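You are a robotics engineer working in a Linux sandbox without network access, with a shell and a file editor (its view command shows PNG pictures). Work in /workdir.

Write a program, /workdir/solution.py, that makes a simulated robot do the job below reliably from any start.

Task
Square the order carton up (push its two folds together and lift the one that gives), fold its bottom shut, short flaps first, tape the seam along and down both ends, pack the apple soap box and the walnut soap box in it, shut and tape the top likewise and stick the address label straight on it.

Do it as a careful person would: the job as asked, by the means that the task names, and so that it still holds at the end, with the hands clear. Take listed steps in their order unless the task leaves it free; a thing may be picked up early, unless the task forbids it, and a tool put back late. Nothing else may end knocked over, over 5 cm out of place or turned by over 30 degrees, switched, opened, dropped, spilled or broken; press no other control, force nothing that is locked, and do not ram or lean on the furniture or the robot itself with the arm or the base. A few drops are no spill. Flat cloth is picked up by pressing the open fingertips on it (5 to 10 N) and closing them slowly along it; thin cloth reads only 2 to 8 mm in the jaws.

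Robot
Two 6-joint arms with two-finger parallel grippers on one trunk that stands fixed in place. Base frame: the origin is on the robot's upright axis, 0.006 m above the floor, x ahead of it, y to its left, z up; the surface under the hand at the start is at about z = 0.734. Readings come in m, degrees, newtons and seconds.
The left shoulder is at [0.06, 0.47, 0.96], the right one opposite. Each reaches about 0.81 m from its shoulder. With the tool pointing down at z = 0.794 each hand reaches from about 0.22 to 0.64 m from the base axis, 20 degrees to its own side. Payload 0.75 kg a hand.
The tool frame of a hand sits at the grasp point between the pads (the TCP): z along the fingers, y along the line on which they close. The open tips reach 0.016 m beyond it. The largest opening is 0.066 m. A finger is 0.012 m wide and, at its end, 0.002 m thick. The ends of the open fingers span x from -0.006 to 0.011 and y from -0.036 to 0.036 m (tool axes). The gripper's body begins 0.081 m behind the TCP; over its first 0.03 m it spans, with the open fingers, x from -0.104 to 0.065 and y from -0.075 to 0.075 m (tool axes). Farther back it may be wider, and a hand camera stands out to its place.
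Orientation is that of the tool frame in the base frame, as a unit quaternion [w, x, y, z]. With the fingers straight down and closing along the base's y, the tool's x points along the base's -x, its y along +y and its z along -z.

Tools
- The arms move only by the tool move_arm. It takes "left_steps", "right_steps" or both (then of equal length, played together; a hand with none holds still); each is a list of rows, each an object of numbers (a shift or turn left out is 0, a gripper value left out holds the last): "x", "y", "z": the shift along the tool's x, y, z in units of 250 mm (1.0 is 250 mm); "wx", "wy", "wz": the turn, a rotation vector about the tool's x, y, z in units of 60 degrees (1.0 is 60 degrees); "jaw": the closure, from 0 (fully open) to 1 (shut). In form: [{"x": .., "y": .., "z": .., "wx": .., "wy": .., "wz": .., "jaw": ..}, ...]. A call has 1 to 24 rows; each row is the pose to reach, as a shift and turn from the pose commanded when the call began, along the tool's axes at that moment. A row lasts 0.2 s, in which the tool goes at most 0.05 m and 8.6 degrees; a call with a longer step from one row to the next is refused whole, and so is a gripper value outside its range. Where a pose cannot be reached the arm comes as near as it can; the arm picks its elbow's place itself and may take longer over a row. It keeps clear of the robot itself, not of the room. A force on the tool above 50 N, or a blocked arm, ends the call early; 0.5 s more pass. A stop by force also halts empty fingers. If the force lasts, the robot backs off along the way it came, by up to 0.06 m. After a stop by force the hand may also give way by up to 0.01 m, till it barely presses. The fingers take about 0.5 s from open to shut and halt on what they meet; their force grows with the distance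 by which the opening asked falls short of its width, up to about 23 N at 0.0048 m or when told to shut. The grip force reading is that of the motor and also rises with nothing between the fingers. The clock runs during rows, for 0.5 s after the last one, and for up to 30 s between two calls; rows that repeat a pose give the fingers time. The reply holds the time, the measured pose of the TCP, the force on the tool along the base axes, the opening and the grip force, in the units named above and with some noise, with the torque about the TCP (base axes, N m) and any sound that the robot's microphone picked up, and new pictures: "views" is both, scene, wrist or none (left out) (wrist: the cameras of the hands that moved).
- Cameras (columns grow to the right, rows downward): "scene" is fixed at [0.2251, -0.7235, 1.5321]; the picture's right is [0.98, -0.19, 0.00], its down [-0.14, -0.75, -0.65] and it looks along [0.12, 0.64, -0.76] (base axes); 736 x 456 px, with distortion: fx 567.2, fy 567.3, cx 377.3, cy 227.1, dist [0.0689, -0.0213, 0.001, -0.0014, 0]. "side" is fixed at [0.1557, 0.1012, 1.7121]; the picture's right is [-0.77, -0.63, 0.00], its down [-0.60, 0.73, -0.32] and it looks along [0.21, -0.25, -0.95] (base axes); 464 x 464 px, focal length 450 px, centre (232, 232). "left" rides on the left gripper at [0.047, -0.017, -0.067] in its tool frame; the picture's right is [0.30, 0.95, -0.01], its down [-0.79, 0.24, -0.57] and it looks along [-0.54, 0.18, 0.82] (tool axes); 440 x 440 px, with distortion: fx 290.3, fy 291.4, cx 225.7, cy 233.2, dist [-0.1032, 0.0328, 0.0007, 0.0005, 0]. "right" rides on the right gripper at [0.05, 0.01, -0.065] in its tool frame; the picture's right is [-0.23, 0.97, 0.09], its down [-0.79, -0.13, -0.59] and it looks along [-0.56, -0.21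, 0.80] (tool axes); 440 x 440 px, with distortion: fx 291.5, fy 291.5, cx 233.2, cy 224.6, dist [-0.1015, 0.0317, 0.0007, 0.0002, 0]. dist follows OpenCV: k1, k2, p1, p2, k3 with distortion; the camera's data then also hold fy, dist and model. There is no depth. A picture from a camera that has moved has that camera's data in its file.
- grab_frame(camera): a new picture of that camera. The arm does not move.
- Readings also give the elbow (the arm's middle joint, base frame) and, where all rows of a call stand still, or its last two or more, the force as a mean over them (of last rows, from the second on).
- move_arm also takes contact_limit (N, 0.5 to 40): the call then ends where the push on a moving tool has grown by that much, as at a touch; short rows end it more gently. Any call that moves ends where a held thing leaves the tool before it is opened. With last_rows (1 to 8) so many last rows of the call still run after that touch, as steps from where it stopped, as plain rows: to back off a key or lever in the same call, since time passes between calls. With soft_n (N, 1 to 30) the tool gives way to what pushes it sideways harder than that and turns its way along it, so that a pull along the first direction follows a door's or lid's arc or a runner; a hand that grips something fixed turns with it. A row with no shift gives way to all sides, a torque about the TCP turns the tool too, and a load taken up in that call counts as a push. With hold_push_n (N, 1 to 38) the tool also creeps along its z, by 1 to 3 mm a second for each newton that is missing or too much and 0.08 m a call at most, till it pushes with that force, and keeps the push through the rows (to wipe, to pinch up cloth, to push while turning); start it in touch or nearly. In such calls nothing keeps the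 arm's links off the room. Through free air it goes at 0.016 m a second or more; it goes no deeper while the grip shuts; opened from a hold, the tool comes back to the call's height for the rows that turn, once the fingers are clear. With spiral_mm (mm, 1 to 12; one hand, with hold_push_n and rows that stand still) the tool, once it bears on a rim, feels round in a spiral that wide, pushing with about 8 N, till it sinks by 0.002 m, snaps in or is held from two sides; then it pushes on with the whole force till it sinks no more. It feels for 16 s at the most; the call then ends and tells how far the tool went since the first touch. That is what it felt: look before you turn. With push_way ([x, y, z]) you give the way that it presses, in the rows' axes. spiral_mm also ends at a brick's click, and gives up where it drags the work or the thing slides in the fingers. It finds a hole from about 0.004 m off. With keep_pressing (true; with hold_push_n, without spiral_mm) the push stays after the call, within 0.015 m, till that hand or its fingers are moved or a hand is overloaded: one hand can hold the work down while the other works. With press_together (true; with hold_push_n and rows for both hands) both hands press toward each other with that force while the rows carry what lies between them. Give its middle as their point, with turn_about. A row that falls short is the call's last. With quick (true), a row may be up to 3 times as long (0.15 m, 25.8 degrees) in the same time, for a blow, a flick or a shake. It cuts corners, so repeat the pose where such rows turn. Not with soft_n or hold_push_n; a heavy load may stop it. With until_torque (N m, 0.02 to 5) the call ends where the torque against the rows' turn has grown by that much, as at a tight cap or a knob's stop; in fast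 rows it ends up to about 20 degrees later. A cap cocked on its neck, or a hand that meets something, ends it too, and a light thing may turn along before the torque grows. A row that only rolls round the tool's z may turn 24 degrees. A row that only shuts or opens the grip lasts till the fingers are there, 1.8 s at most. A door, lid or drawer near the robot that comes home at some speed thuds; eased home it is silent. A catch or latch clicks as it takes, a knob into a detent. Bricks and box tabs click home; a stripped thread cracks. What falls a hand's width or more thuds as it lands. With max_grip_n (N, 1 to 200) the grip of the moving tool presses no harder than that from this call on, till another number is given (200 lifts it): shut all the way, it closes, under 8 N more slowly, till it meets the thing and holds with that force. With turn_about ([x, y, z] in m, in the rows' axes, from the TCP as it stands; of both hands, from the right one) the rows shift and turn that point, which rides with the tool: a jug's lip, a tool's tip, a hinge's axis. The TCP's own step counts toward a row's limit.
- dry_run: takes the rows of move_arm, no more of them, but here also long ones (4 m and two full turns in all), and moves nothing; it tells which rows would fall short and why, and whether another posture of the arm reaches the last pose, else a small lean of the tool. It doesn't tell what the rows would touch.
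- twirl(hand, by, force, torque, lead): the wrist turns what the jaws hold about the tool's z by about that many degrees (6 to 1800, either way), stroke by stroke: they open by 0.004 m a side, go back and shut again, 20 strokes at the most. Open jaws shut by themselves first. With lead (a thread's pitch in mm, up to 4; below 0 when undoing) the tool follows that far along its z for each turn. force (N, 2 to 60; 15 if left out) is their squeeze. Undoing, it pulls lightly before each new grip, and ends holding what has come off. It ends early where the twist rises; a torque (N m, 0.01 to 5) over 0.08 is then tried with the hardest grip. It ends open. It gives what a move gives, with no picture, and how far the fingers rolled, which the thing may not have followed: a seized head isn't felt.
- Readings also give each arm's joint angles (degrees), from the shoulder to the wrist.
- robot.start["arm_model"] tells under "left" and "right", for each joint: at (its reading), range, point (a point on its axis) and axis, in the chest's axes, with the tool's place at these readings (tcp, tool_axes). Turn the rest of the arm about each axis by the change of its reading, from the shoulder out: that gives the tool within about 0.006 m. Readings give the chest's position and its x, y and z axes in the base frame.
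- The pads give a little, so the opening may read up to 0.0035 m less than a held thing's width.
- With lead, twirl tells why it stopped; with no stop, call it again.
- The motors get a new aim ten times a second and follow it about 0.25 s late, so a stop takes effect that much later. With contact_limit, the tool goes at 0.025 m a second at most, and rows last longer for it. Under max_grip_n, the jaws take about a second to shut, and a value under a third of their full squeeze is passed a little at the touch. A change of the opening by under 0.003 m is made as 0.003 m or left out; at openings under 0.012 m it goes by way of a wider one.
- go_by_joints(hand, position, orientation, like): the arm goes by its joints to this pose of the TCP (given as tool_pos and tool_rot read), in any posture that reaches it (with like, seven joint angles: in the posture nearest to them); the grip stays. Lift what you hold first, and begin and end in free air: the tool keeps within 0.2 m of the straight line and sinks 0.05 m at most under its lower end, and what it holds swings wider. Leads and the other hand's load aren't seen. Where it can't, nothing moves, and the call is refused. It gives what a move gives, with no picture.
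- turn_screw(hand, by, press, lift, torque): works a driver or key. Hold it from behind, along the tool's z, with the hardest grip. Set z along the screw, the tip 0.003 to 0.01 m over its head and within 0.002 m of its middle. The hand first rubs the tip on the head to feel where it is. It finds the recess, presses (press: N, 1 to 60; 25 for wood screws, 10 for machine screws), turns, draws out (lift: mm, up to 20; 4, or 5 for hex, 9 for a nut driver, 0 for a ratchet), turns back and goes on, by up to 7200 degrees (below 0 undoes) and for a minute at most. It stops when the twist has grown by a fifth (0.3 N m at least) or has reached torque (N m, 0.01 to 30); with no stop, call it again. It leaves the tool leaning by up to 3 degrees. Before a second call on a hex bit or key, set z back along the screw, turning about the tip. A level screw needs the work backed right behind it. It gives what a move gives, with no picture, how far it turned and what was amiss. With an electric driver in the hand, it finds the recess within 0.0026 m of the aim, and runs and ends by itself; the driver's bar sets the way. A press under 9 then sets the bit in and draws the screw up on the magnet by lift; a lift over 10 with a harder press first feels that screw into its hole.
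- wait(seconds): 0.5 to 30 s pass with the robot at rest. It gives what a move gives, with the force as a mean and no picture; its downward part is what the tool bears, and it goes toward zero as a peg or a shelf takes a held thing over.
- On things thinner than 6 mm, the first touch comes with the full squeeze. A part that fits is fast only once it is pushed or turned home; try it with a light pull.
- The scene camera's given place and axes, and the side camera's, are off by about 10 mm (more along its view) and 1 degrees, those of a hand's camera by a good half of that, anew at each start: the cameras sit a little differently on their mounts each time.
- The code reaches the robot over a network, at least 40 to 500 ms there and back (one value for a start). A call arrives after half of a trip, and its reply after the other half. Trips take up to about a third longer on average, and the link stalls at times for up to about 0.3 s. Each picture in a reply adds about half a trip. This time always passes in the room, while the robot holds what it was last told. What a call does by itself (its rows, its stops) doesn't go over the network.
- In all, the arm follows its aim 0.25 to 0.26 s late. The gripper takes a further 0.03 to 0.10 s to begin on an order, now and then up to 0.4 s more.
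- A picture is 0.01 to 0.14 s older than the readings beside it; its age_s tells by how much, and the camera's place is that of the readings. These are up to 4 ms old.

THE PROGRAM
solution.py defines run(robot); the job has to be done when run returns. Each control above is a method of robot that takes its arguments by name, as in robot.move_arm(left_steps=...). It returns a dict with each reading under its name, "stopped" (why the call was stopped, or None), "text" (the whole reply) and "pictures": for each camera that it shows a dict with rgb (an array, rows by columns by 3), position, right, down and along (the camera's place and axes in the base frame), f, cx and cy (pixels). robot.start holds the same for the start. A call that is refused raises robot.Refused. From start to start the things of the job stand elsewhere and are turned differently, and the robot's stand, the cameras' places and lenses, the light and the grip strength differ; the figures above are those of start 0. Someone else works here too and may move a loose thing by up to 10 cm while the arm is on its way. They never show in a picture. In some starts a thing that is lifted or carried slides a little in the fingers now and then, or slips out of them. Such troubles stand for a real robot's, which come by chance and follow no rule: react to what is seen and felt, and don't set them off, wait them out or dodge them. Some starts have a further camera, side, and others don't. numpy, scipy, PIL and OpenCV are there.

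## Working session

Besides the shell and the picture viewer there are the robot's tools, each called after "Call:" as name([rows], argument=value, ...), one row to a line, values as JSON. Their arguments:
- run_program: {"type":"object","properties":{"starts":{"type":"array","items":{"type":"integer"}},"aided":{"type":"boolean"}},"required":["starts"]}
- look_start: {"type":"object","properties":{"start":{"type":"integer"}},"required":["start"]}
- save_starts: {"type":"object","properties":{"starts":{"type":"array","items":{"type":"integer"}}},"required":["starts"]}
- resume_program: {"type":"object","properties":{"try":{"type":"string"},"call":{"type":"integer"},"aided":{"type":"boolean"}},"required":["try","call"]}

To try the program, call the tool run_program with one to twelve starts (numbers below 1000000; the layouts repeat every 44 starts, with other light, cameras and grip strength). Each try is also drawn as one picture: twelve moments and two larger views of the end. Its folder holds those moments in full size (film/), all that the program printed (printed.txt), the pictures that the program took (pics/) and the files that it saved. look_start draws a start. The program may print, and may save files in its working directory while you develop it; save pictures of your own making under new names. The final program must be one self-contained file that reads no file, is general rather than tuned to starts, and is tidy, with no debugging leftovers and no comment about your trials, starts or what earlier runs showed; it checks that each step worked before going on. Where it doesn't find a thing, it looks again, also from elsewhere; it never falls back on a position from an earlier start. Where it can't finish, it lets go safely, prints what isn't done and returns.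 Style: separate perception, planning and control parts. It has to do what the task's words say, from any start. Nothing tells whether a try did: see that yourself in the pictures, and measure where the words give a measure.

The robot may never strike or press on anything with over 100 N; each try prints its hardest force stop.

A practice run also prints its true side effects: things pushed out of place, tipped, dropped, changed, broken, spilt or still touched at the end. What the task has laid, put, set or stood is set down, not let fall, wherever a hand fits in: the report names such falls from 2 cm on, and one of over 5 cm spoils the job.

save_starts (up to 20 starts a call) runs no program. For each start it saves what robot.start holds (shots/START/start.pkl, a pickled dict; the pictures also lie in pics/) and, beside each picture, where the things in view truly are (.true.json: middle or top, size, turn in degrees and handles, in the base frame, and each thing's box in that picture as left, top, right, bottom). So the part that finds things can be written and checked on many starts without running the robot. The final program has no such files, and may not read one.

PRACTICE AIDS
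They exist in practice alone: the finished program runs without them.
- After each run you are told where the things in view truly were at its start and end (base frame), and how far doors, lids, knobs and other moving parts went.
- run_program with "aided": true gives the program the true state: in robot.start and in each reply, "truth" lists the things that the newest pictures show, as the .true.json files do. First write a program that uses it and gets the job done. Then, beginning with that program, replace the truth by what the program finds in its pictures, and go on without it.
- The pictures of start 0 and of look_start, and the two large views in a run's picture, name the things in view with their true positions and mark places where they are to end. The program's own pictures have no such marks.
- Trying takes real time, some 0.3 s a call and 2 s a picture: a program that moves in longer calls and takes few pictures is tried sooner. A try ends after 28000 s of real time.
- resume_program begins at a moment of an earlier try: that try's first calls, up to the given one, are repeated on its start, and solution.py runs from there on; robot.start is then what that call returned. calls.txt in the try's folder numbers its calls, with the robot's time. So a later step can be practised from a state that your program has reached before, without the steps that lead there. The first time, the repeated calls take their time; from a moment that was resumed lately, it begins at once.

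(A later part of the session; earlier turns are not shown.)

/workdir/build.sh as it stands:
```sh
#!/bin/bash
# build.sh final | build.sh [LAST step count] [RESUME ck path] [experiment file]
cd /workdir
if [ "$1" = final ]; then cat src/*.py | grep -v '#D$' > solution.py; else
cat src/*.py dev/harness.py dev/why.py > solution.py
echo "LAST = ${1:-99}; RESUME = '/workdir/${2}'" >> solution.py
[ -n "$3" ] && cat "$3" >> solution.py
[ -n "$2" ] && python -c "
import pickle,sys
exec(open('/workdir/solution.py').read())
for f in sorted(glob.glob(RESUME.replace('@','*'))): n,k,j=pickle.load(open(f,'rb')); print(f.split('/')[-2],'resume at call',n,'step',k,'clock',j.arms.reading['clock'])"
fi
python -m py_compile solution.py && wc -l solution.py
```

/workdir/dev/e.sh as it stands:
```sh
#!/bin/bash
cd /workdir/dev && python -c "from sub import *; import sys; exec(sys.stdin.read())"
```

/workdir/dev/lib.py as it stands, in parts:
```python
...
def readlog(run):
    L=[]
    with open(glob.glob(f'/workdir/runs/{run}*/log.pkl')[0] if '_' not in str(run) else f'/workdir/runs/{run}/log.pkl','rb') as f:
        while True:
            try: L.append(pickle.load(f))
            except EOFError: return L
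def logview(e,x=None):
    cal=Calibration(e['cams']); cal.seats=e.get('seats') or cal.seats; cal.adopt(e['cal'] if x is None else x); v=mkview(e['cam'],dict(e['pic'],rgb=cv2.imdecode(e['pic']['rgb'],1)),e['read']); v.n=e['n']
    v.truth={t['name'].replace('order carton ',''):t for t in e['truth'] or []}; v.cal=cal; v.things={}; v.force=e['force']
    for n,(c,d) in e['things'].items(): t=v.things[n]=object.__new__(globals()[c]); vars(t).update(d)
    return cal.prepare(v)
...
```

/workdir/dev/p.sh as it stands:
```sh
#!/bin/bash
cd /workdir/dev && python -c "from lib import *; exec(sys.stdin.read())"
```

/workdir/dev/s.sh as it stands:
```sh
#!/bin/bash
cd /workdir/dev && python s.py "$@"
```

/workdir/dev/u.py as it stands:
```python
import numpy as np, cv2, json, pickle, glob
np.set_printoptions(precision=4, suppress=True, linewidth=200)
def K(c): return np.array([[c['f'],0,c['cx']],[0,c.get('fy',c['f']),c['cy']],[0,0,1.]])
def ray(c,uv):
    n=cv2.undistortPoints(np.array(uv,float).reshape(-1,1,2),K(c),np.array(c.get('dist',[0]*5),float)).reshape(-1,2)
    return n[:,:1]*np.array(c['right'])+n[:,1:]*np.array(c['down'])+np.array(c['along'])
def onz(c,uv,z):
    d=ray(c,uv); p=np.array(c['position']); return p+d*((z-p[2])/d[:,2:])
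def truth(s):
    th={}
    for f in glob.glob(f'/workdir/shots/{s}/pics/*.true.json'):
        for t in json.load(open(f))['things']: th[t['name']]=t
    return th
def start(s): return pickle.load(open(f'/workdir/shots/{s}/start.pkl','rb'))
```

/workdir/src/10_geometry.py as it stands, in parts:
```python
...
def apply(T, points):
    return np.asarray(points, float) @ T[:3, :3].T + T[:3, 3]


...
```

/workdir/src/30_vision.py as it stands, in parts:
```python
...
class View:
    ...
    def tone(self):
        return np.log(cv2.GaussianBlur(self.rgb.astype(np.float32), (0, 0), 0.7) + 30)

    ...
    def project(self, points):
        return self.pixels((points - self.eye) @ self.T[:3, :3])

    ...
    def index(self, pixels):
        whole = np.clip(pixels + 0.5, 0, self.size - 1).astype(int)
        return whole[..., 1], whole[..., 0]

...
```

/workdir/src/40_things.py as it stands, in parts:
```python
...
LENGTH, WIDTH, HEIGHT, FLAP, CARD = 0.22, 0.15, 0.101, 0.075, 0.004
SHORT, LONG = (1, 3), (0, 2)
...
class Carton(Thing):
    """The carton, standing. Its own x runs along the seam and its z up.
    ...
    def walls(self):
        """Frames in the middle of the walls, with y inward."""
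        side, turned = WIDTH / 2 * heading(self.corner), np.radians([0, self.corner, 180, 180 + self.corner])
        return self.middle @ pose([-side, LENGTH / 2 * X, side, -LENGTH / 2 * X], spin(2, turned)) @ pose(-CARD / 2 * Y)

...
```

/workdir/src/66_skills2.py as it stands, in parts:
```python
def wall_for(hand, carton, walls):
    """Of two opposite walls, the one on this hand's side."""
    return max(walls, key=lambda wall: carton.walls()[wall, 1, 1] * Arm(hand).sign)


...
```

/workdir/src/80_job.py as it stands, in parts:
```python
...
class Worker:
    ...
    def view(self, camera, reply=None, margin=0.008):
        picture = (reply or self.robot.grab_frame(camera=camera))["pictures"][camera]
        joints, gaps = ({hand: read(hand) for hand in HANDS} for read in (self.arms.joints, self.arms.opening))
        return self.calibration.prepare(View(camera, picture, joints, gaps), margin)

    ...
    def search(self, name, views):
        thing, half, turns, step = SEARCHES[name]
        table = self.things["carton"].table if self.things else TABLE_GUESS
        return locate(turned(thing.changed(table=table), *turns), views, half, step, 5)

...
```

```bash
cd /workdir && grep -n -A16 "def shows_tape" src/50_perception.py; grep -h "tape \(left\|right\)" runs/10[047]_start*/dbg.txt | awk '{print $4,$5,$6,$7,$8,$9}' | tr '\n' ';' | cut -c1-4000; grep "tape \(left\|right\)" runs/107_start125/dbg.txt; dev/s.sh 107_start125 right 372 378 3 440
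```

```text
135:def shows_tape(wall, view):
136-    """Does the upper middle of an end wall, given by its frame, differ in colour from the bare card to either side?"""
137-    tones = []
138-    for places in ((-0.008, 0, 0.008), (-0.05, -0.04, 0.04, 0.05)):
139-        at = view.index(view.project(apply(wall, list(product(places, [-CARD / 2], (0.02, 0.024, 0.028, 0.032))))))
140-        if not view.clear[at].any():
141-            return False
142-        tones.append(np.median(view.tone[at][view.clear[at]], 0))
143-    D("  tape", view.name, tones[0] - tones[1])  #D
144-    return np.linalg.norm(tones[0] - tones[1]) > 0.13
145-
146-
147-def table_edge(things, views):
148-    """The table's near edge, as a frame whose x points onto the table: the line at which the table's colour begins."""
149-    solids, table = sum((thing.solids() for thing in things), Boxes()).grown(0.006), things[0].table
150-    xs, ys, best = np.arange(0.12, 0.45, 0.005), np.arange(-0.55, 0.38, 0.015), (-1, None)
151-    points = np.stack(np.meshgrid(xs, ys, [table]), -1).reshape(-1, 3)
left [ 0.062 -0.128 -0.742] ;right [ 0.072 -0.078 -0.309] ;left [ 0.03 -0.156 -0.817] ;right [ 0.083 -0.107 -0.524] ;left [ 0.026 -0.121 -0.443] ;right [ 0.035 -0.082 -0.274] ;left [ 0.042 -0.11 -0.403] ;right [ 0.056 -0.08 -0.359] ;left [ 0.024 -0.143 -0.383] ;right [ 0.046 -0.144 -0.348] ;left [ 0.035 -0.158 -0.399] ;right [ 0.079 -0.123 -0.379] ;left [ 0.036 -0.138 -0.523] ;right [ 0.072 -0.057 -0.156] ;left [ 0.082 -0.089 -0.482] ;right [ 0.058 -0.139 -0.562] ;left [ 0.029 -0.143 -0.482] ;right [ 0.108 -0.072 -0.465] ;left [ 0.011 -0.17 -0.507] ;right [ 0.074 -0.135 -0.475] ;left [ 0.014 -0.145 -0.62 ];right [ 0.02 -0.127 -0.463] ;left [ 0.031 -0.14 -0.578] ;right [-0.021 -0.182 -0.577]  ;left [ 0.023 -0.145 -0.734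] ;right [ 0.062 -0.05 -0.188] ;left [ 0.028 -0.169 -0.779] ;right [ 0.051 -0.073 -0.397] ;left [ 0.07 -0.15 -0.841] ;right [ 0.088 -0.046 -0.286] ;left [ 0.051 -0.181 -0.799] ;right [ 0.065 -0.103 -0.575] ;left [ 0.033 -0.114 -0.723] ;right [ 0.066 -0.072 -0.273] ;left [ 0.028 -0.114 -0.753] ;right [ 0.107 -0.06 -0.422] ;left [ 0.017 -0.156 -0.555] ;right [ 0.042 -0.124 -0.363] ;left [ 0.029 -0.154 -0.557] ;right [ 0.082 -0.102 -0.393] ;left [ 0.021 -0.14 -0.416] ;right [ 0.059 -0.058 -0.215] ;left [ 0.017 -0.152 -0.445] ;right [ 0.044 -0.121 -0.405] ;left [ 0.049 -0.189 -0.642] ;right [ 0.077 -0.12 -0.297] ;left [ 0.037 -0.196 -0.645] ;right [ 0.086 -0.146 -0.584] ;left [ 0.065 -0.137 -0.466] ;right [ 0.038 -0.142 -0.443] ;left [ 0.049 -0.156 -0.483] ;right [ 0.083 -0.051 -0.354] ;left [ 0.029 -0.137 -0.643] ;right [ 0.055 -0.108 -0.359] ;left [ 0.003 -0.171 -0.654] ;right [ 0.04 -0.109 -0.329] ;left [ 0.057 -0.142 -0.588] ;right [ 0.052 -0.125 -0.56 ];left [ 0.049 -0.16 -0.601] ;right [ 0.095 -0.09 -0.584] ;left [ 0.022 -0.1 -0.388] ;right [ 0.05 -0.104 -0.37 ];left [ 0.016 -0.146 -0.535] ;right [ 0.034 -0.118 -0.402] ;left [ 0.05 -0.098 -0.421] ;right [ 0.058 -0.086 -0.258] ;left [ 0.005 -0.155 -0.459] ;right [ 0.088 -0.085 -0.236] ;left [ 0.044 -0.215 -0.744] ;right [ 0.064 -0.087 -0.143] ;left [ 0.05 -0.205 -0.691] ;right [ 0.085 -0.158 -0.464] ;left [ 0.064 -0.145 -0.613] ;right [ 0.085 -0.078 -0.304] ;left [ 0.064 -0.172 -0.626] ;right [ 0.091 -0.111 -0.507] ;left [ 0.046 -0.146 -0.937] ;right [ 0.052 -0.101 -0.475] ;left [ 0.057 -0.11 -0.793] ;right [ 0.05 -0.123 -0.355] ;left [ 0.071 -0.192 -0.471] ;right [ 0.056 -0.052 -0.062] ;right [ 0.064 -0.026 -0.039] ;right [ 0.072 -0.034 -0.027] ;left [ 0.053 -0.209 -0.478] ;right [ 0.068 -0.043 -0.059] ;right [ 0.03 -0.114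 -0.181] ;left [ 0.057 -0.183 -0.43 ];right [ 0.066 -0.132 -0.322] ;left [ 0.032 -0.163 -0.46 ];right [ 0.044 -0.144 -0.282] ;left [ 0.036 -0.169 -0.42 ];right [ 0.085 -0.102 -0.252] ;
369 780s   tape left [ 0.071 -0.192 -0.471]
373 792s   tape right [ 0.056 -0.052 -0.062]
375 795s   tape right [ 0.064 -0.026 -0.039]
377 797s   tape right [ 0.072 -0.034 -0.027]
458 974s   tape left [ 0.053 -0.209 -0.478]
462 986s   tape right [ 0.068 -0.043 -0.059]
464 989s   tape right [ 0.03  -0.114 -0.181]
751 1568s   tape left [ 0.057 -0.183 -0.43 ]
755 1579s   tape right [ 0.066 -0.132 -0.322]
3
```

View /workdir/pics/m.png

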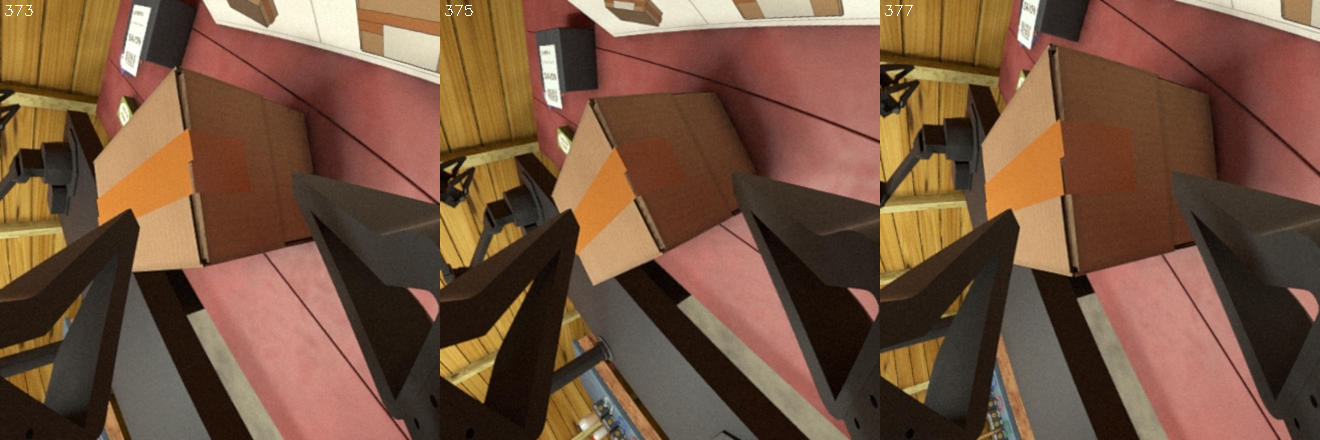

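```bash
cd /workdir && grep -n -A14 "^def logviews" dev/lib.py; grep -n -A8 "^def state" dev/lib.py
```

```text
30:def logviews(run,a=0,b=9999): return [logview(e) for e in readlog(run) if 'cam' in e and a<=e['n']<=b]
31-def over(v,*things,size=400,pad=25):
32-    im=v.rgb.copy(); im[~v.clear,2]=im[~v.clear,2]//2+70; P=np.vstack([t.outline().points[v.sees(t.outline(),t.solids())] for t in things]); u=v.project(P)
33-    lo,hi=np.clip(u.min(0)-pad,0,v.size-60).astype(int),np.clip(u.max(0)+pad,60,v.size).astype(int); sc=size/(hi-lo).max()
34-    im=cv2.warpAffine(im,np.array([[sc,0,-sc*lo[0]],[0,sc,-sc*lo[1]]]),(size,size),flags=cv2.INTER_CUBIC)
35-    for p in (u-lo)*sc:
36-        if abs(p).max()<3000: cv2.circle(im,tuple((p*8).astype(int)),7,(0,255,0),-1,cv2.LINE_AA,3)
37-    return im
38-import types; sys.modules['sol']=sys.modules[__name__]
39-exec(open('/workdir/dev/why.py').read())
40-def D(*a): print(*a)
41-def loadck(p): return pickle.load(open(glob.glob('/workdir/runs/'+p.replace('/','*/ck_')+'.pkl')[0],'rb'))[2]
42-def state(s,k=None):
43-    import mock,__main__; __main__.MJob=mock.MJob
44-    return pickle.load(open(f'/tmp/mock_{s}_{k}.pkl' if k else f'/tmp/fail_{s}.pkl','rb'))
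42:def state(s,k=None):
43-    import mock,__main__; __main__.MJob=mock.MJob
44-    return pickle.load(open(f'/tmp/mock_{s}_{k}.pkl' if k else f'/tmp/fail_{s}.pkl','rb'))
45-def truegun(t,guess):
46-    from scipy.optimize import least_squares
47-    H=np.array([-.0935,-.0173,0.]); c=np.array(t['centre']); h=np.array(t['handles'][0])
48-    def res(r):
49-        R=guess[:3,:3]@Rotation.from_rotvec(r).as_matrix()
50-        return np.r_[(c+R@H-h)*1e3/.4,(np.degrees(np.arccos(R[2,2]))-t.get('tilt',0))/.3,np.hypot(*R[:2,0])*wrap(azimuth(R[:,0])-t['yaw'])/.3,r]
```

```bash
cd /workdir && dev/p.sh <<'EOF'
import glob,re
def meas(wall,view,zs):
    tones=[]
    for places in ((-0.008, 0, 0.008), (-0.05, -0.04, 0.04, 0.05)):
        at = view.index(view.project(apply(wall, list(product(places, [-CARD / 2], zs)))))
        if not view.clear[at].any(): return np.full(3,np.nan)
        tones.append(np.median(view.tone[at][view.clear[at]], 0))
    return tones[0]-tones[1]
A=[];B=[]
for f in sorted(glob.glob('/workdir/runs/10[047]_start*/dbg.txt')):
    ns=[int(l.split()[0]) for l in open(f) if re.search('tape (left|right)',l)]
    for e in readlog(f.split('/')[-2]):
        if 'cam' in e and e['n'] in ns:
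            v=logview(e); c=Carton(0,0,0,0); vars(c).update(e['things']['carton'][1]); w=c.walls()[wall_for(e['cam'],c,SHORT)]
            A.append(meas(w,v,(0.02,0.024,0.028,0.032)))
            if not c.below: B.append(meas(w,v,(-0.02,-0.024,-0.028,-0.032)))
A,B=np.array(A),np.array(B); B=B[~np.isnan(B[:,0])]
print(B.mean(0),B.std(0),len(B))
for w in ([1,-1,0],[1,-1,-.3],[.5,-1,-.3],[1,-2,-.5]):
    print(w,np.sort(A@w)[:6],np.sort(B@w)[-6:])
EOF
```

```text
[ 0.0028  0.0008 -0.0041] [0.019  0.023  0.0447] 49
[1, -1, 0] [0.0906 0.1053 0.1076 0.1104 0.1117 0.1165] [0.0083 0.0116 0.0117 0.0157 0.0416 0.1118]
[1, -1, -0.3] [0.1022 0.1133 0.1263 0.128  0.1682 0.1763] [0.0105 0.0154 0.0161 0.0192 0.0825 0.1888]
[0.5, -1, -0.3] [0.07   0.0775 0.0942 0.0984 0.1374 0.1401] [0.0164 0.0169 0.0183 0.0355 0.109  0.1565]
[1, -2, -0.5] [0.1362 0.1523 0.1825 0.1906 0.256  0.2646] [0.0315 0.0322 0.0335 0.0673 0.2044 0.2873]
```

```bash
cd /workdir && dev/e.sh <<'EOF'
sub(50,'''differ in colour from the bare card to either side?"""''','''look brighter and redder than the bare card to either side?"""''')
sub(50,'''np.linalg.norm(tones[0] - tones[1]) > 0.13''','''(tones[0] - tones[1]) @ (1, -1, -0.3) > 0.06''')
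EOF
awk '/CK long5/,/===== 6/' runs/107_start116/dbg.txt | grep -v "see \(apple\|walnut\|feeder\)" | cut -c1-220 | head -60; sed -n 1,241p src/80_job.py
```

```text
246 413s CK long5
246 413s take the gun {'lean': 42, 'turn': 0} 0.465
251 422s   see gun {'x': 0.589, 'y': -0.535, 'yaw': 49.8, 'table': 0.748} agr [(0.8, 59), (0.77, 132), (0.66, 123)] res 0.95 err [-1.  1.  3.] -0.2
260 431s ! stopped in row 6 (right hand): the held thing left the tool; the commanded pose is now the measured one 
260 434s TROUBLE Trouble('stopped in row 6 (right hand): the held thing left the tool; the commanded pose is now the measured one') ['shut', 'take', 'play', 'follow', 'send']
262 434s   >>   ('order ca', [0.365, -0.157, 0.872], -39.0, 90)
268 442s   see carton {'x': 0.419, 'y': -0.095, 'yaw': 141.2, 'table': 0.748, 'corner': 87.8, 'flap0': 53.7, 'flap1': 91.8, 'flap2': 52.3, 'flap3': 95.4} agr [(0.32, 334), (0.63, 263)] res 0.85 err [4. 4. 2.] 0.2
268 442s   see carton {'x': 0.419, 'y': -0.095, 'yaw': 141.2, 'table': 0.748, 'corner': 87.9, 'flap0': 55.5, 'flap1': 88.7, 'flap2': 52.4, 'flap3': 102.6} agr [(0.37, 335), (0.7, 263)] res 0.85 err [3. 3. 2.] 0.2
270 442s   see gun {'x': 0.59, 'y': -0.535, 'yaw': 50.6, 'table': 0.748} agr [(0.85, 82), (0.75, 180)] res 0.99 err [-2.  1.  3.] 0.6
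276 442s astray []
276 442s CK 5r1
276 442s CK long5
276 442s take the gun {'lean': 42, 'turn': 0} 0.466
280 455s   see gun {'x': 0.591, 'y': -0.535, 'yaw': 50.1, 'table': 0.748} agr [(0.81, 59), (0.73, 137), (0.59, 126)] res 0.93 err [-1.  1.  3.] 0.1
290 465s ! stopped in row 6 (right hand): the held thing left the tool; the commanded pose is now the measured one 
290 467s TROUBLE Trouble('stopped in row 6 (right hand): the held thing left the tool; the commanded pose is now the measured one') ['shut', 'take', 'play', 'follow', 'send']
292 467s   >>   ('order ca', [0.365, -0.157, 0.872], -39.0, 90)
298 475s   see carton {'x': 0.419, 'y': -0.095, 'yaw': 141.1, 'table': 0.748, 'corner': 87.8, 'flap0': 52.8, 'flap1': 91.8, 'flap2': 52.3, 'flap3': 100.6} agr [(0.32, 337), (0.64, 264)] res 0.84 err [3. 4. 2.] 0.1
298 475s   see carton {'x': 0.42, 'y': -0.096, 'yaw': 141.3, 'table': 0.748, 'corner': 87.8, 'flap0': 55.5, 'flap1': 91.2, 'flap2': 54.2, 'flap3': 95.0} agr [(0.35, 332), (0.63, 262)] res 0.85 err [5. 3. 2.] 0.3
300 475s   see gun {'x': 0.59, 'y': -0.537, 'yaw': 52.2, 'table': 0.748} agr [(0.88, 81), (0.75, 180)] res 0.99 err [-2.  1.  3.] 0.2
306 475s astray []
306 475s CK 5r2
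306 475s CK long5
306 475s take the gun {'lean': 42, 'turn': 0} 0.47
310 488s   see gun {'x': 0.591, 'y': -0.538, 'yaw': 51.7, 'table': 0.748} agr [(0.76, 60), (0.75, 134), (0.62, 126)] res 0.94 err [-1.  0.  3.] -0.3
324 515s held -0.039 0.029 41.628 -0.016 [array([ 0.48, 90.  ]), array([ 0.54, 76.  ]), array([0., 6.])] 1.0
324 515s   true middle [ 2.  5. -1.]
324 515s hold the flaps down {'along': 0.065, 'aside': 0, 'lean': 25, 'swing': 0, 'roll': 1} 0.326
328 520s   see carton {'x': 0.415, 'y': -0.099, 'yaw': 141.3, 'table': 0.748, 'corner': 88.1, 'flap0': 54.9, 'flap1': 89.5, 'flap2': 52.5, 'flap3': 97.1} agr [(0.65, 175), (0.66, 79), (0.39, 185)] res 0.79 err [0. 0. 2.]
336 528s   see carton {'x': 0.415, 'y': -0.099, 'yaw': 139.9, 'table': 0.748, 'corner': 87.7, 'flap0': 91.4, 'flap1': 89.5, 'flap2': 91.6, 'flap3': 89.8} agr [(0.6, 185), (0.71, 114), (0.37, 63)] res 0.79 err [0. 2. 2.] 
341 532s !  rip
342 536s !  rip
343 542s   roller 1 [-82.  18.  -4.] behind -0.013 pull 1.2
344 542s !  rip, rip, rip
344 547s   roller 2 [-13.  15.   2.] behind -0.007 pull 1.2
347 547s   >>  Kbf=90 fbf=90 ftf=2 lbf=92 lw=87 rbf=94 ('order ca', [0.363, -0.157, 0.872], -39.0, 90)
352 556s !  rip, rip, rip, rip
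353 566s   roller 3 [142. -18.   2.] behind -0.004 pull 1.2
354 566s !  rip, rip
354 570s   roller 4 [124. -51.   5.] behind 0.003 pull 1.2
355 570s !  snap
373 609s   see gun {'x': 0.601, 'y': -0.538, 'yaw': 52.3, 'table': 0.748, 'cost': 0.0} agr [(0.85, 81), (0.77, 180)] res 1.00
375 614s   tape left [ 0.057 -0.142 -0.588]
379 624s   tape right [ 0.052 -0.125 -0.56 ]
381 630s CK 6
381 630s ===== 6 turn the carton over


# ======================================================================================
# The job
# ======================================================================================

TABLE_GUESS = 0.737
SEARCHES = {  # where on the table to search: the thing at the middle of that area, its half size, turns and step
    "carton": (LyingCarton(0.39, -0.13, -90, TABLE_GUESS), (0.22, 0.3), (42, 3.5), 0.012),
    "leaflet": (Leaflet(0.75, -0.15, -90, TABLE_GUESS), (0.2, 0.4), (40, 4), 0.012),
    "feeder": (Feeder(0.5, 0.15, -90, TABLE_GUESS), (0.27, 0.4), (64, 8), 0.009),
    "gun": (Gun(0.46, -0.55, 10, TABLE_GUESS), (0.22, 0.22), (77, 7), 0.009),
    **{name: (Soap(0.45, 0.1, 0, TABLE_GUESS).changed(tint=tint), (0.3, 0.45), (84, 12), 0.007) for name, tint in Soap.tints.items()}}


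class Worker:
    """Looking and reaching, as all steps of the job use them."""

    def __init__(self, robot):
        self.robot, self.things, self.views = robot, {}, []
        self.carried = {}  # for a hand: the name of a thing, how it lay, and the hand's pose on it
        self.calibration = Calibration(robot.start["pictures"])
        self.fixed = [name for name in self.calibration.cameras if name not in HANDS]
        self.arms = Arms(robot, self.calibration.arms)
        self.planner = Planner(self.arms, self.things)
        self.mounts = {hand: inverse(self.arms.read_pose(hand)) @ self.view(hand, robot.start).given for hand in HANDS}

    def view(self, camera, reply=None, margin=0.008):
        picture = (reply or self.robot.grab_frame(camera=camera))["pictures"][camera]
        joints, gaps = ({hand: read(hand) for hand in HANDS} for read in (self.arms.joints, self.arms.opening))
        return self.calibration.prepare(View(camera, picture, joints, gaps), margin)

    def look(self, *hands, margin=0.008):
        return [self.view(camera, margin=margin) for camera in (*self.fixed, *hands)]

    def go(self, hand, q, gap=None):
        gap = self.arms.gap[hand] if gap is None else gap
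        if abs(q - self.arms.goal[hand]).max() > 0.002 or gap != self.arms.gap[hand]:
            path = self.planner.route(hand, q, max(gap, self.arms.gap[hand]))
            self.arms.travel(hand, path, gap, 0.6 if len(self.arms.load[hand].half) else 1.0)

    def approach(self, motion):
        """Bring the hands to where a motion begins, the one whose place is free first."""
        moves = list(zip(motion.hands, (q[0] for q in motion.q), motion.keys[0].gap))
        moves.sort(key=lambda move: -self.arms.models[move[0]].boxes(*move[1:]).clearance(self.arms.boxes(OTHER[move[0]])))
        for move in moves:
            self.go(*move)

    def park(self, *hands):
        for hand in hands:
            q = np.radians([-25 if hand == "right" else 0, -62, 150, 0, 55, 0])
            if abs(q - self.arms.goal[hand]).max() > 0.01:
                self.go(hand, q)
                self.arms.restate(hand)

    def look_at(self, hand, target, distances=(0.25, 0.4), slant=0.4, way=-UP):
        poses = self.planner.viewpoints(hand, self.mounts[hand], target, distances, slant, 250, way)
        self.approach(self.planner.choose("look there", poses, margin=0.03))
        return self.view(hand)

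    def search(self, name, views):
        thing, half, turns, step = SEARCHES[name]
        table = self.things["carton"].table if self.things else TABLE_GUESS
        return locate(turned(thing.changed(table=table), *turns), views, half, step, 5)

    def showing(self, name, views):
        """The views, less the parts in which other things stand in front of this one."""
        others = sum((thing.solids() for other, thing in self.things.items() if other != name), Boxes())
        return [view.past(others, self.things[name].solids().corners().mean((0, 1))) for view in views]

    def track(self, name, *hands, **expected):
        """Find a thing where it is expected, else round about, else from other places. Gives it as it is now."""
        thing = self.things[name] = self.things[name].changed(**expected)
        self.views = self.look(*hands)
        for wide in (0, 1, 1, 2, 2):
            views = self.showing(name, self.views)
            found = follow(thing, views, wide)
            CMP(name, found, views)  #D
            if convincing(found, views):
                self.things[name] = found
                return found
            if wide:
                free = [hand for hand in HANDS if self.arms.free(hand)]
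                if not free:
                    break
                hand = min(free, key=lambda hand: np.linalg.norm(Arm(hand).shoulder - thing.place) - 0.2 * (hand in hands))
                self.park(*set(free) - {hand})
                close = self.look_at(hand, thing.solids().corners().mean((0, 1)), (0.3, 0.45))
                self.park(hand)
                self.views = [close] + self.look()
        raise Trouble(f"the {name} is not to be seen")

    def track_after(self, name, motion, **expected):
        """Find a thing where a motion should have left it."""
        T = motion.keys[-1].work.T[0] @ inverse(motion.keys[0].work.T[0]) @ self.things[name].T
        return self.track(name, *motion.hands, x=T[0, 3], y=T[1, 3], yaw=azimuth(T[:3, 0]), **expected)

    def notice_changes(self):
        """Has a loose thing gone from its place to another one that the last views show?"""
        moved = False
        for name in {*LOOSE, "feeder"} & set(self.things):
            thing, views = self.things[name], self.showing(name, self.views)
            if not convincing(thing, views):
                found = follow(thing, views, 1)
                if convincing(found, views) and apart(found, thing) > 0.012 and agreement(found, views)[0] > 0.6:
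                    D("moved!", name); CMP(name, found, views)  #D
                    self.things[name], moved = found, True
        return moved

    def reach(self, purpose, name, make, **choices):
        """Choose a motion on a thing and go to its start. Look again from there, and start anew if anything has moved."""
        for _ in range(4):
            before = self.things[name]
            motion = self.planner.choose(purpose, self.planner.options(name, before, make, **choices), [name])
            D(purpose, {k: v for k, v in motion.choice.items() if np.isscalar(v) or k == 'styles'}, motion.cost)  #D
            self.approach(motion)
            if apart(before, self.track(name, *filter(self.arms.free, motion.hands))) < 0.01 and not self.notice_changes():
                self.approach(motion)  # a hand may have gone to look
                motion = next(alternatives(make, self.things[name], **only(motion.choice)))
                self.arms.start(motion)
                return motion
        raise Trouble(f"the {name} doesn't stay where it is")

    def holds(self, hand, thing):
        return abs(self.arms.opening(hand) + 0.001 - thing.breadth) < 0.006

    def take_hold(self, hand, name):
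        self.arms.grip(hand, self.things[name].squeeze)
        if not self.holds(hand, self.things[name]):
            raise Trouble(f"the {name} is not between the fingers")

    def take(self, name, **skill):
        motion = self.reach(f"take the {name}", name, **skill)
        hand, thing = motion.hands[0], self.things[name]
        self.arms.play(motion, 0)
        self.arms.true_up([hand])
        self.take_hold(hand, name)
        self.carried[hand] = name, self.things.pop(name), motion.grip
        self.arms.carry(hand, thing.solids().at(inverse(thing.T @ motion.grip)), thing.weight)
        self.arms.play(motion, 1)

    def put_back(self, hand):
        """Lay what the hand carries where it lay, or else find where it has fallen."""
        name, thing, grip = self.carried[hand]
        if self.holds(hand, thing):
            motion = self.planner.choose(f"put the {name} back", alternatives(laying, thing=close_to(thing), hand=[hand], grip=[grip]), margin=0)
            self.approach(motion)
            self.arms.true_up([hand])
            self.arms.play(motion, 0)
            self.things[name] = motion.choice["thing"]
        else:
            motion, below = None, self.arms.pose(hand) @ inverse(grip)
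            self.things[name] = thing.changed(x=below[0, 3], y=below[1, 3], yaw=azimuth(below[:3, 0]))
        del self.carried[hand]
        self.arms.release(hand, thing.gap)
        if motion:
            self.arms.play(motion, 1)

    def withdraw(self):
        """Stop pushing, let go of what is not being carried, and draw the hands back from whatever they touch."""
        with suppress(Trouble):  # a stop ends the push as well
            self.arms.play(self.arms.here(HANDS).to(force=0, rows=4))
        for hand in HANDS:
            if self.arms.free(hand) and self.arms.opening(hand) > self.arms.gap[hand] + 0.003:
                self.arms.release(hand, min(self.arms.opening(hand) + 0.02, OPEN))
            if self.arms.boxes(hand).clearance(self.planner.obstacles([hand])) < 0.015:
                self.arms.play(self.planner.retreat(hand))

    def let_go(self):
        """From whatever the hands were doing, put down what they carry and bring them clear."""
        self.withdraw()
        self.park(*set(HANDS) - set(self.carried))
        for hand in list(self.carried):
            self.put_back(hand)
            self.park(hand)

    def calibration_views(self, hand, carton, count=7):
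        """Pictures of the flat carton from postures that differ as much as they can."""
        postures = np.zeros((0, 6))
        for farthest, slant in ((0.45, 0.6), (0.55, 0.8), (0.62, 0.9), (0.7, 0.9)):
            if len(postures) < 30:
                poses = self.planner.viewpoints(hand, self.mounts[hand], carton.middle[:3, 3], (farthest - 0.17, farthest), slant, 400)
                q = np.reshape([motion.q[0][0] for motion in self.planner.feasible(poses, margin=0.05)], (-1, 6))
                postures = np.vstack([postures, q[(headroom(q) > 10) & (abs(q[:, 3]) < 1.7) & (abs(q[:, 4]) > 0.25)]])
        chosen = [postures[0]]
        for _ in range(count):
            chosen.append(postures[np.linalg.norm((postures[:, None] - chosen) * [2, 2, 2, 1, 1.5, 0.6], axis=2).min(1).argmax()])
        views = []
        for q in sorted(chosen[1:], key=lambda q: q[5]):
            self.go(hand, q)
            views.append(self.view(hand, margin=0.025))
        self.park(hand)
        return views

    def calibrate(self):
        """Find the errors of the arms' and cameras' readings, and the table's height, from the flat carton."""
        self.things.clear()
        first = self.search("carton", [self.view(self.fixed[0], self.robot.start, 0.025)])
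        self.things.update(carton=first, unexplored=Unexplored(0, 0, 0, TABLE_GUESS))
        for hand in HANDS:
            self.arms.restate(hand)
        self.park(*HANDS)
        for enough in (0.72, 0.62, 0.5):
            views = self.look(margin=0.025)
            finds = [refine(first, views[:1])] + [self.search("carton", [view]) for view in views]
            carton = max(finds, key=lambda find: max(evidence(find, [view]) for view in views) * resemblance(find, views))
            for hand in HANDS:
                views += self.calibration_views(hand, carton)
            carton = self.calibration.begin(carton, views, self.mounts)
            CMP("carton", carton, views)  #D
            if all(agreement(carton, [view for view in views if view.name == hand])[0] > enough for hand in HANDS):
                self.things["carton"] = carton
                return views
            self.calibration.adopt(0 * self.calibration.x)
            first = carton
        raise Trouble("the flat carton is not to be found")

    def survey(self):
        """Find all the things and the table's edge, and refine the calibration on them."""
        earlier = self.calibrate()
        views, missing, table = self.look(), list(SEARCHES)[1:], self.things["carton"].table
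        for scatter in (0, 0.1, 0.1):
            for hand, spots in (("left", ((0.42, 0.28), (0.42, 0.05))), ("right", ((0.46, -0.53),))):
                spots = self.planner.random.uniform(-scatter, scatter, 2) + spots
                views += [self.look_at(hand, np.array([x, y, table]), (0.4, 0.48), 0.25) for x, y in spots]
                self.park(hand)
            for name in list(missing):
                thing = self.search(name, views)
                CMP(name, thing, views)  #D
                if convincing(thing, views):
                    self.things[name] = thing
                    missing.remove(name)
            if not missing:
                break
        if set(missing) - {"leaflet"}:
            raise Trouble("not to be found: " + ", ".join(missing))
        del self.things["unexplored"]
        things = self.calibration.improve(list(self.things.values()), earlier + views, (3, 2, 1.5, 1))
        self.things.update(zip(list(self.things), things))
        self.planner.table_edge = table_edge(things, earlier + views)
        D("edge", self.planner.table_edge[:2, [0, 3]].ravel())  #D
```

```bash
cd /workdir && grep -n "0.06$" src/50_perception.py; cd dev && python calls.py 107_start116 252 266 && python calls.py 107_start116 286 295 && python calls.py 107_start116 314 321; grep -n -A22 "^def taking(" ../src/66_skills2.py; grep -h "left the tool" ../runs/{089,09?,10?}_start*/dbg.txt | grep -v TROUBLE | cut -c1-90; grep -l "left the tool" ../runs/{089,09?,10?}_start*/dbg.txt
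```

```text
144:    return (tones[0] - tones[1]) @ (1, -1, -0.3) > 0.06
252 424 ('r', [0.581, -0.576, 0.848], [-1.0, 0.7, 0.9], 0.0499) 
253 424 ('r', [0.576, -0.575, 0.844], [7.8, -4.1, -3.4], 0.0499) 
254 425 ('r', [0.576, -0.575, 0.847], [0.8, 0.1, -3.7], 0.0499) 
255 426 ('r', [0.578, -0.574, 0.849], [2.9, -0.7, -3.2], 0.0499) 
256 428 ('r', [0.577, -0.575, 0.778], [-4.9, 2.2, 3.0], 0.0499) 
257 429 ('r', [0.579, -0.576, 0.777], [-7.1, 3.2, 2.9], 0.0499) 
258 429 ('r', [0.578, -0.576, 0.777], [7.6, -4.0, -5.2], 0.0499) 
259 431 ('r', [0.577, -0.576, 0.777], [5.5, -4.0, 0.2], 0.0218) 
260 434 ('r', [0.581, -0.574, 0.823], [-2.7, 1.8, -0.6], 0.0) stopped in row 6 (right hand): the held thing left the tool;
263 435 ('l', [0.239, 0.472, 1.005], [-1.7, 0.6, -1.9], 0.0) ('r', [0.587, -0.575, 0.841], [7.1, -2.6, -3.9], 0.0) 
264 436 ('r', [0.584, -0.575, 0.838], [2.3, -1.3, -1.6], 0.0495) 
265 441 ('r', [0.227, -0.548, 1.012], [2.3, 0.0, 1.2], 0.0495) 
266 442 ('l', [0.239, 0.472, 1.005], [-1.2, -0.6, -0.4], 0.0) ('r', [0.226, -0.549, 1.008], [-2.1, 0.7, -0.9], 0.0495) 
286 461 ('r', [0.58, -0.574, 0.778], [0.7, -0.3, 2.2], 0.0495) 
287 462 ('r', [0.579, -0.574, 0.777], [-0.7, 0.7, 1.8], 0.0495) 
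288 463 ('r', [0.578, -0.575, 0.776], [-4.6, 2.7, 2.1], 0.0495) 
289 465 ('r', [0.579, -0.575, 0.776], [-3.5, 2.1, 1.9], 0.0218) 
290 467 ('r', [0.583, -0.574, 0.821], [-1.6, 1.3, 0.3], 0.0) stopped in row 6 (right hand): the held thing left the tool;
293 469 ('l', [0.239, 0.472, 1.005], [-1.3, 0.8, -1.3], 0.0) ('r', [0.588, -0.574, 0.838], [4.5, -1.6, -2.6], 0.0) 
294 470 ('r', [0.587, -0.576, 0.836], [5.2, -2.7, -1.8], 0.0499) 
295 474 ('r', [0.228, -0.55, 1.01], [2.2, -0.5, 2.9], 0.0499) 
314 492 ('r', [0.58, -0.577, 0.847], [0.6, -0.5, -3.4], 0.0499) 
315 494 ('r', [0.581, -0.579, 0.778], [-5.7, 2.8, 3.2], 0.0499) 
316 496 ('r', [0.582, -0.578, 0.779], [-3.0, 0.2, 1.9], 0.0218) 
317 499 ('r', [0.581, -0.576, 0.878], [0.2, -0.7, -10.0], 0.0218) 
318 505 ('r', [0.616, -0.387, 0.994], [6.2, -1.0, -6.5], 0.0218) 
319 509 ('r', [0.566, -0.214, 1.052], [-1.9, -0.6, -2.7], 0.0218) 
320 514 ('l', [0.381, -0.16, 1.086], [-3.9, 11.1, -2.0], 0.066) 
321 515 ('l', [0.372, -0.167, 1.084], [-3.1, 9.8, -1.1], 0.066) 
134:def taking(thing, hand, grip, height, turn=0, cost=0.0):
135-    """The jaws may stand turned a little against the thing, which then gives way. Phases: down to it; up."""
136-    grasp = thing.T @ grip
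137-    twisted = about(grasp[:3, 3], UP, turn)
138-    motion = Motion(hand, shifted(twisted @ grasp, min(height, 0.07) * UP), thing.gap, thing.solids()[:3], cost=cost + 0.05 * abs(turn))
139-    motion.grip, motion.breadth = grip, thing.breadth
140-    return motion.to(twisted @ grasp, step=0.012).then().by(height * UP, gap=0, step=0.008, carry=True)
141-
142-
143-def laying(thing, hand, grip):
144-    """Phases: down onto the table; up without it."""
145-    grasp = thing.T @ grip
146-    motion = Motion(hand, shifted(grasp, 0.05 * UP), 0, cost=thing.cost)
147-    motion.load[hand] = thing.solids().at(inverse(grasp)).grown(-0.008)
148-    return motion.to(shifted(grasp, 0.015 * UP), step=0.012).to(grasp, step=0.004).then().by(0.06 * UP, gap=thing.gap, step=0.012)
149-
150-
151-def taking_gun(gun, lean, turn):
152-    return taking(gun, "right", HeldGun(lean).grip, 0.1, turn, 0.2 * abs(lean - 42))
153-
154-
155-def taping(carton, held, first, last, pull=1.2, firm=5.5):
156-    """The roller starts on one end wall, goes up it, along the seam and down the other end wall, where the tape is cut.
387 701s ! stopped in row 7 (left hand): the held thing left the tool; the commanded pose 
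425 747s ! stopped in row 8 (left hand): the held thing left the tool; the commanded pose 
476 1151s ! stopped in row 8 (left hand): the held thing left the tool; the commanded pose
334 693s ! stopped in row 9 (right hand): the held thing left the tool; the commanded pose
231 448s ! stopped in row 12 (left hand): the held thing left the tool; the commanded pose
597 1234s ! stopped in row 1 (right hand): the held thing left the tool; the commanded pos
444 748s ! stopped in row 6 (left hand): the held thing left the tool; the commanded pose 
420 858s ! stopped in row 9 (left hand): the held thing left the tool; the commanded pose 
442 795s ! stopped in row 8 (left hand): the held thing left the tool; the commanded pose 
260 431s ! stopped in row 6 (right hand): the held thing left the tool; the commanded pose
290 465s ! stopped in row 6 (right hand): the held thing left the tool; the commanded pose
../runs/089_start48/dbg.txt
../runs/090_start49/dbg.txt
../runs/090_start56/dbg.txt
../runs/094_start46/dbg.txt
../runs/094_start76/dbg.txt
../runs/099_start101/dbg.txt
../runs/099_start102/dbg.txt
../runs/100_start105/dbg.txt
../runs/107_start116/dbg.txt
```

```bash
cd /workdir; ./build.sh && tail -2 solution.py | cut -c1-100
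```

```text
2870 solution.py
Planner.route = route
LAST = 99; RESUME = '/workdir/'
```

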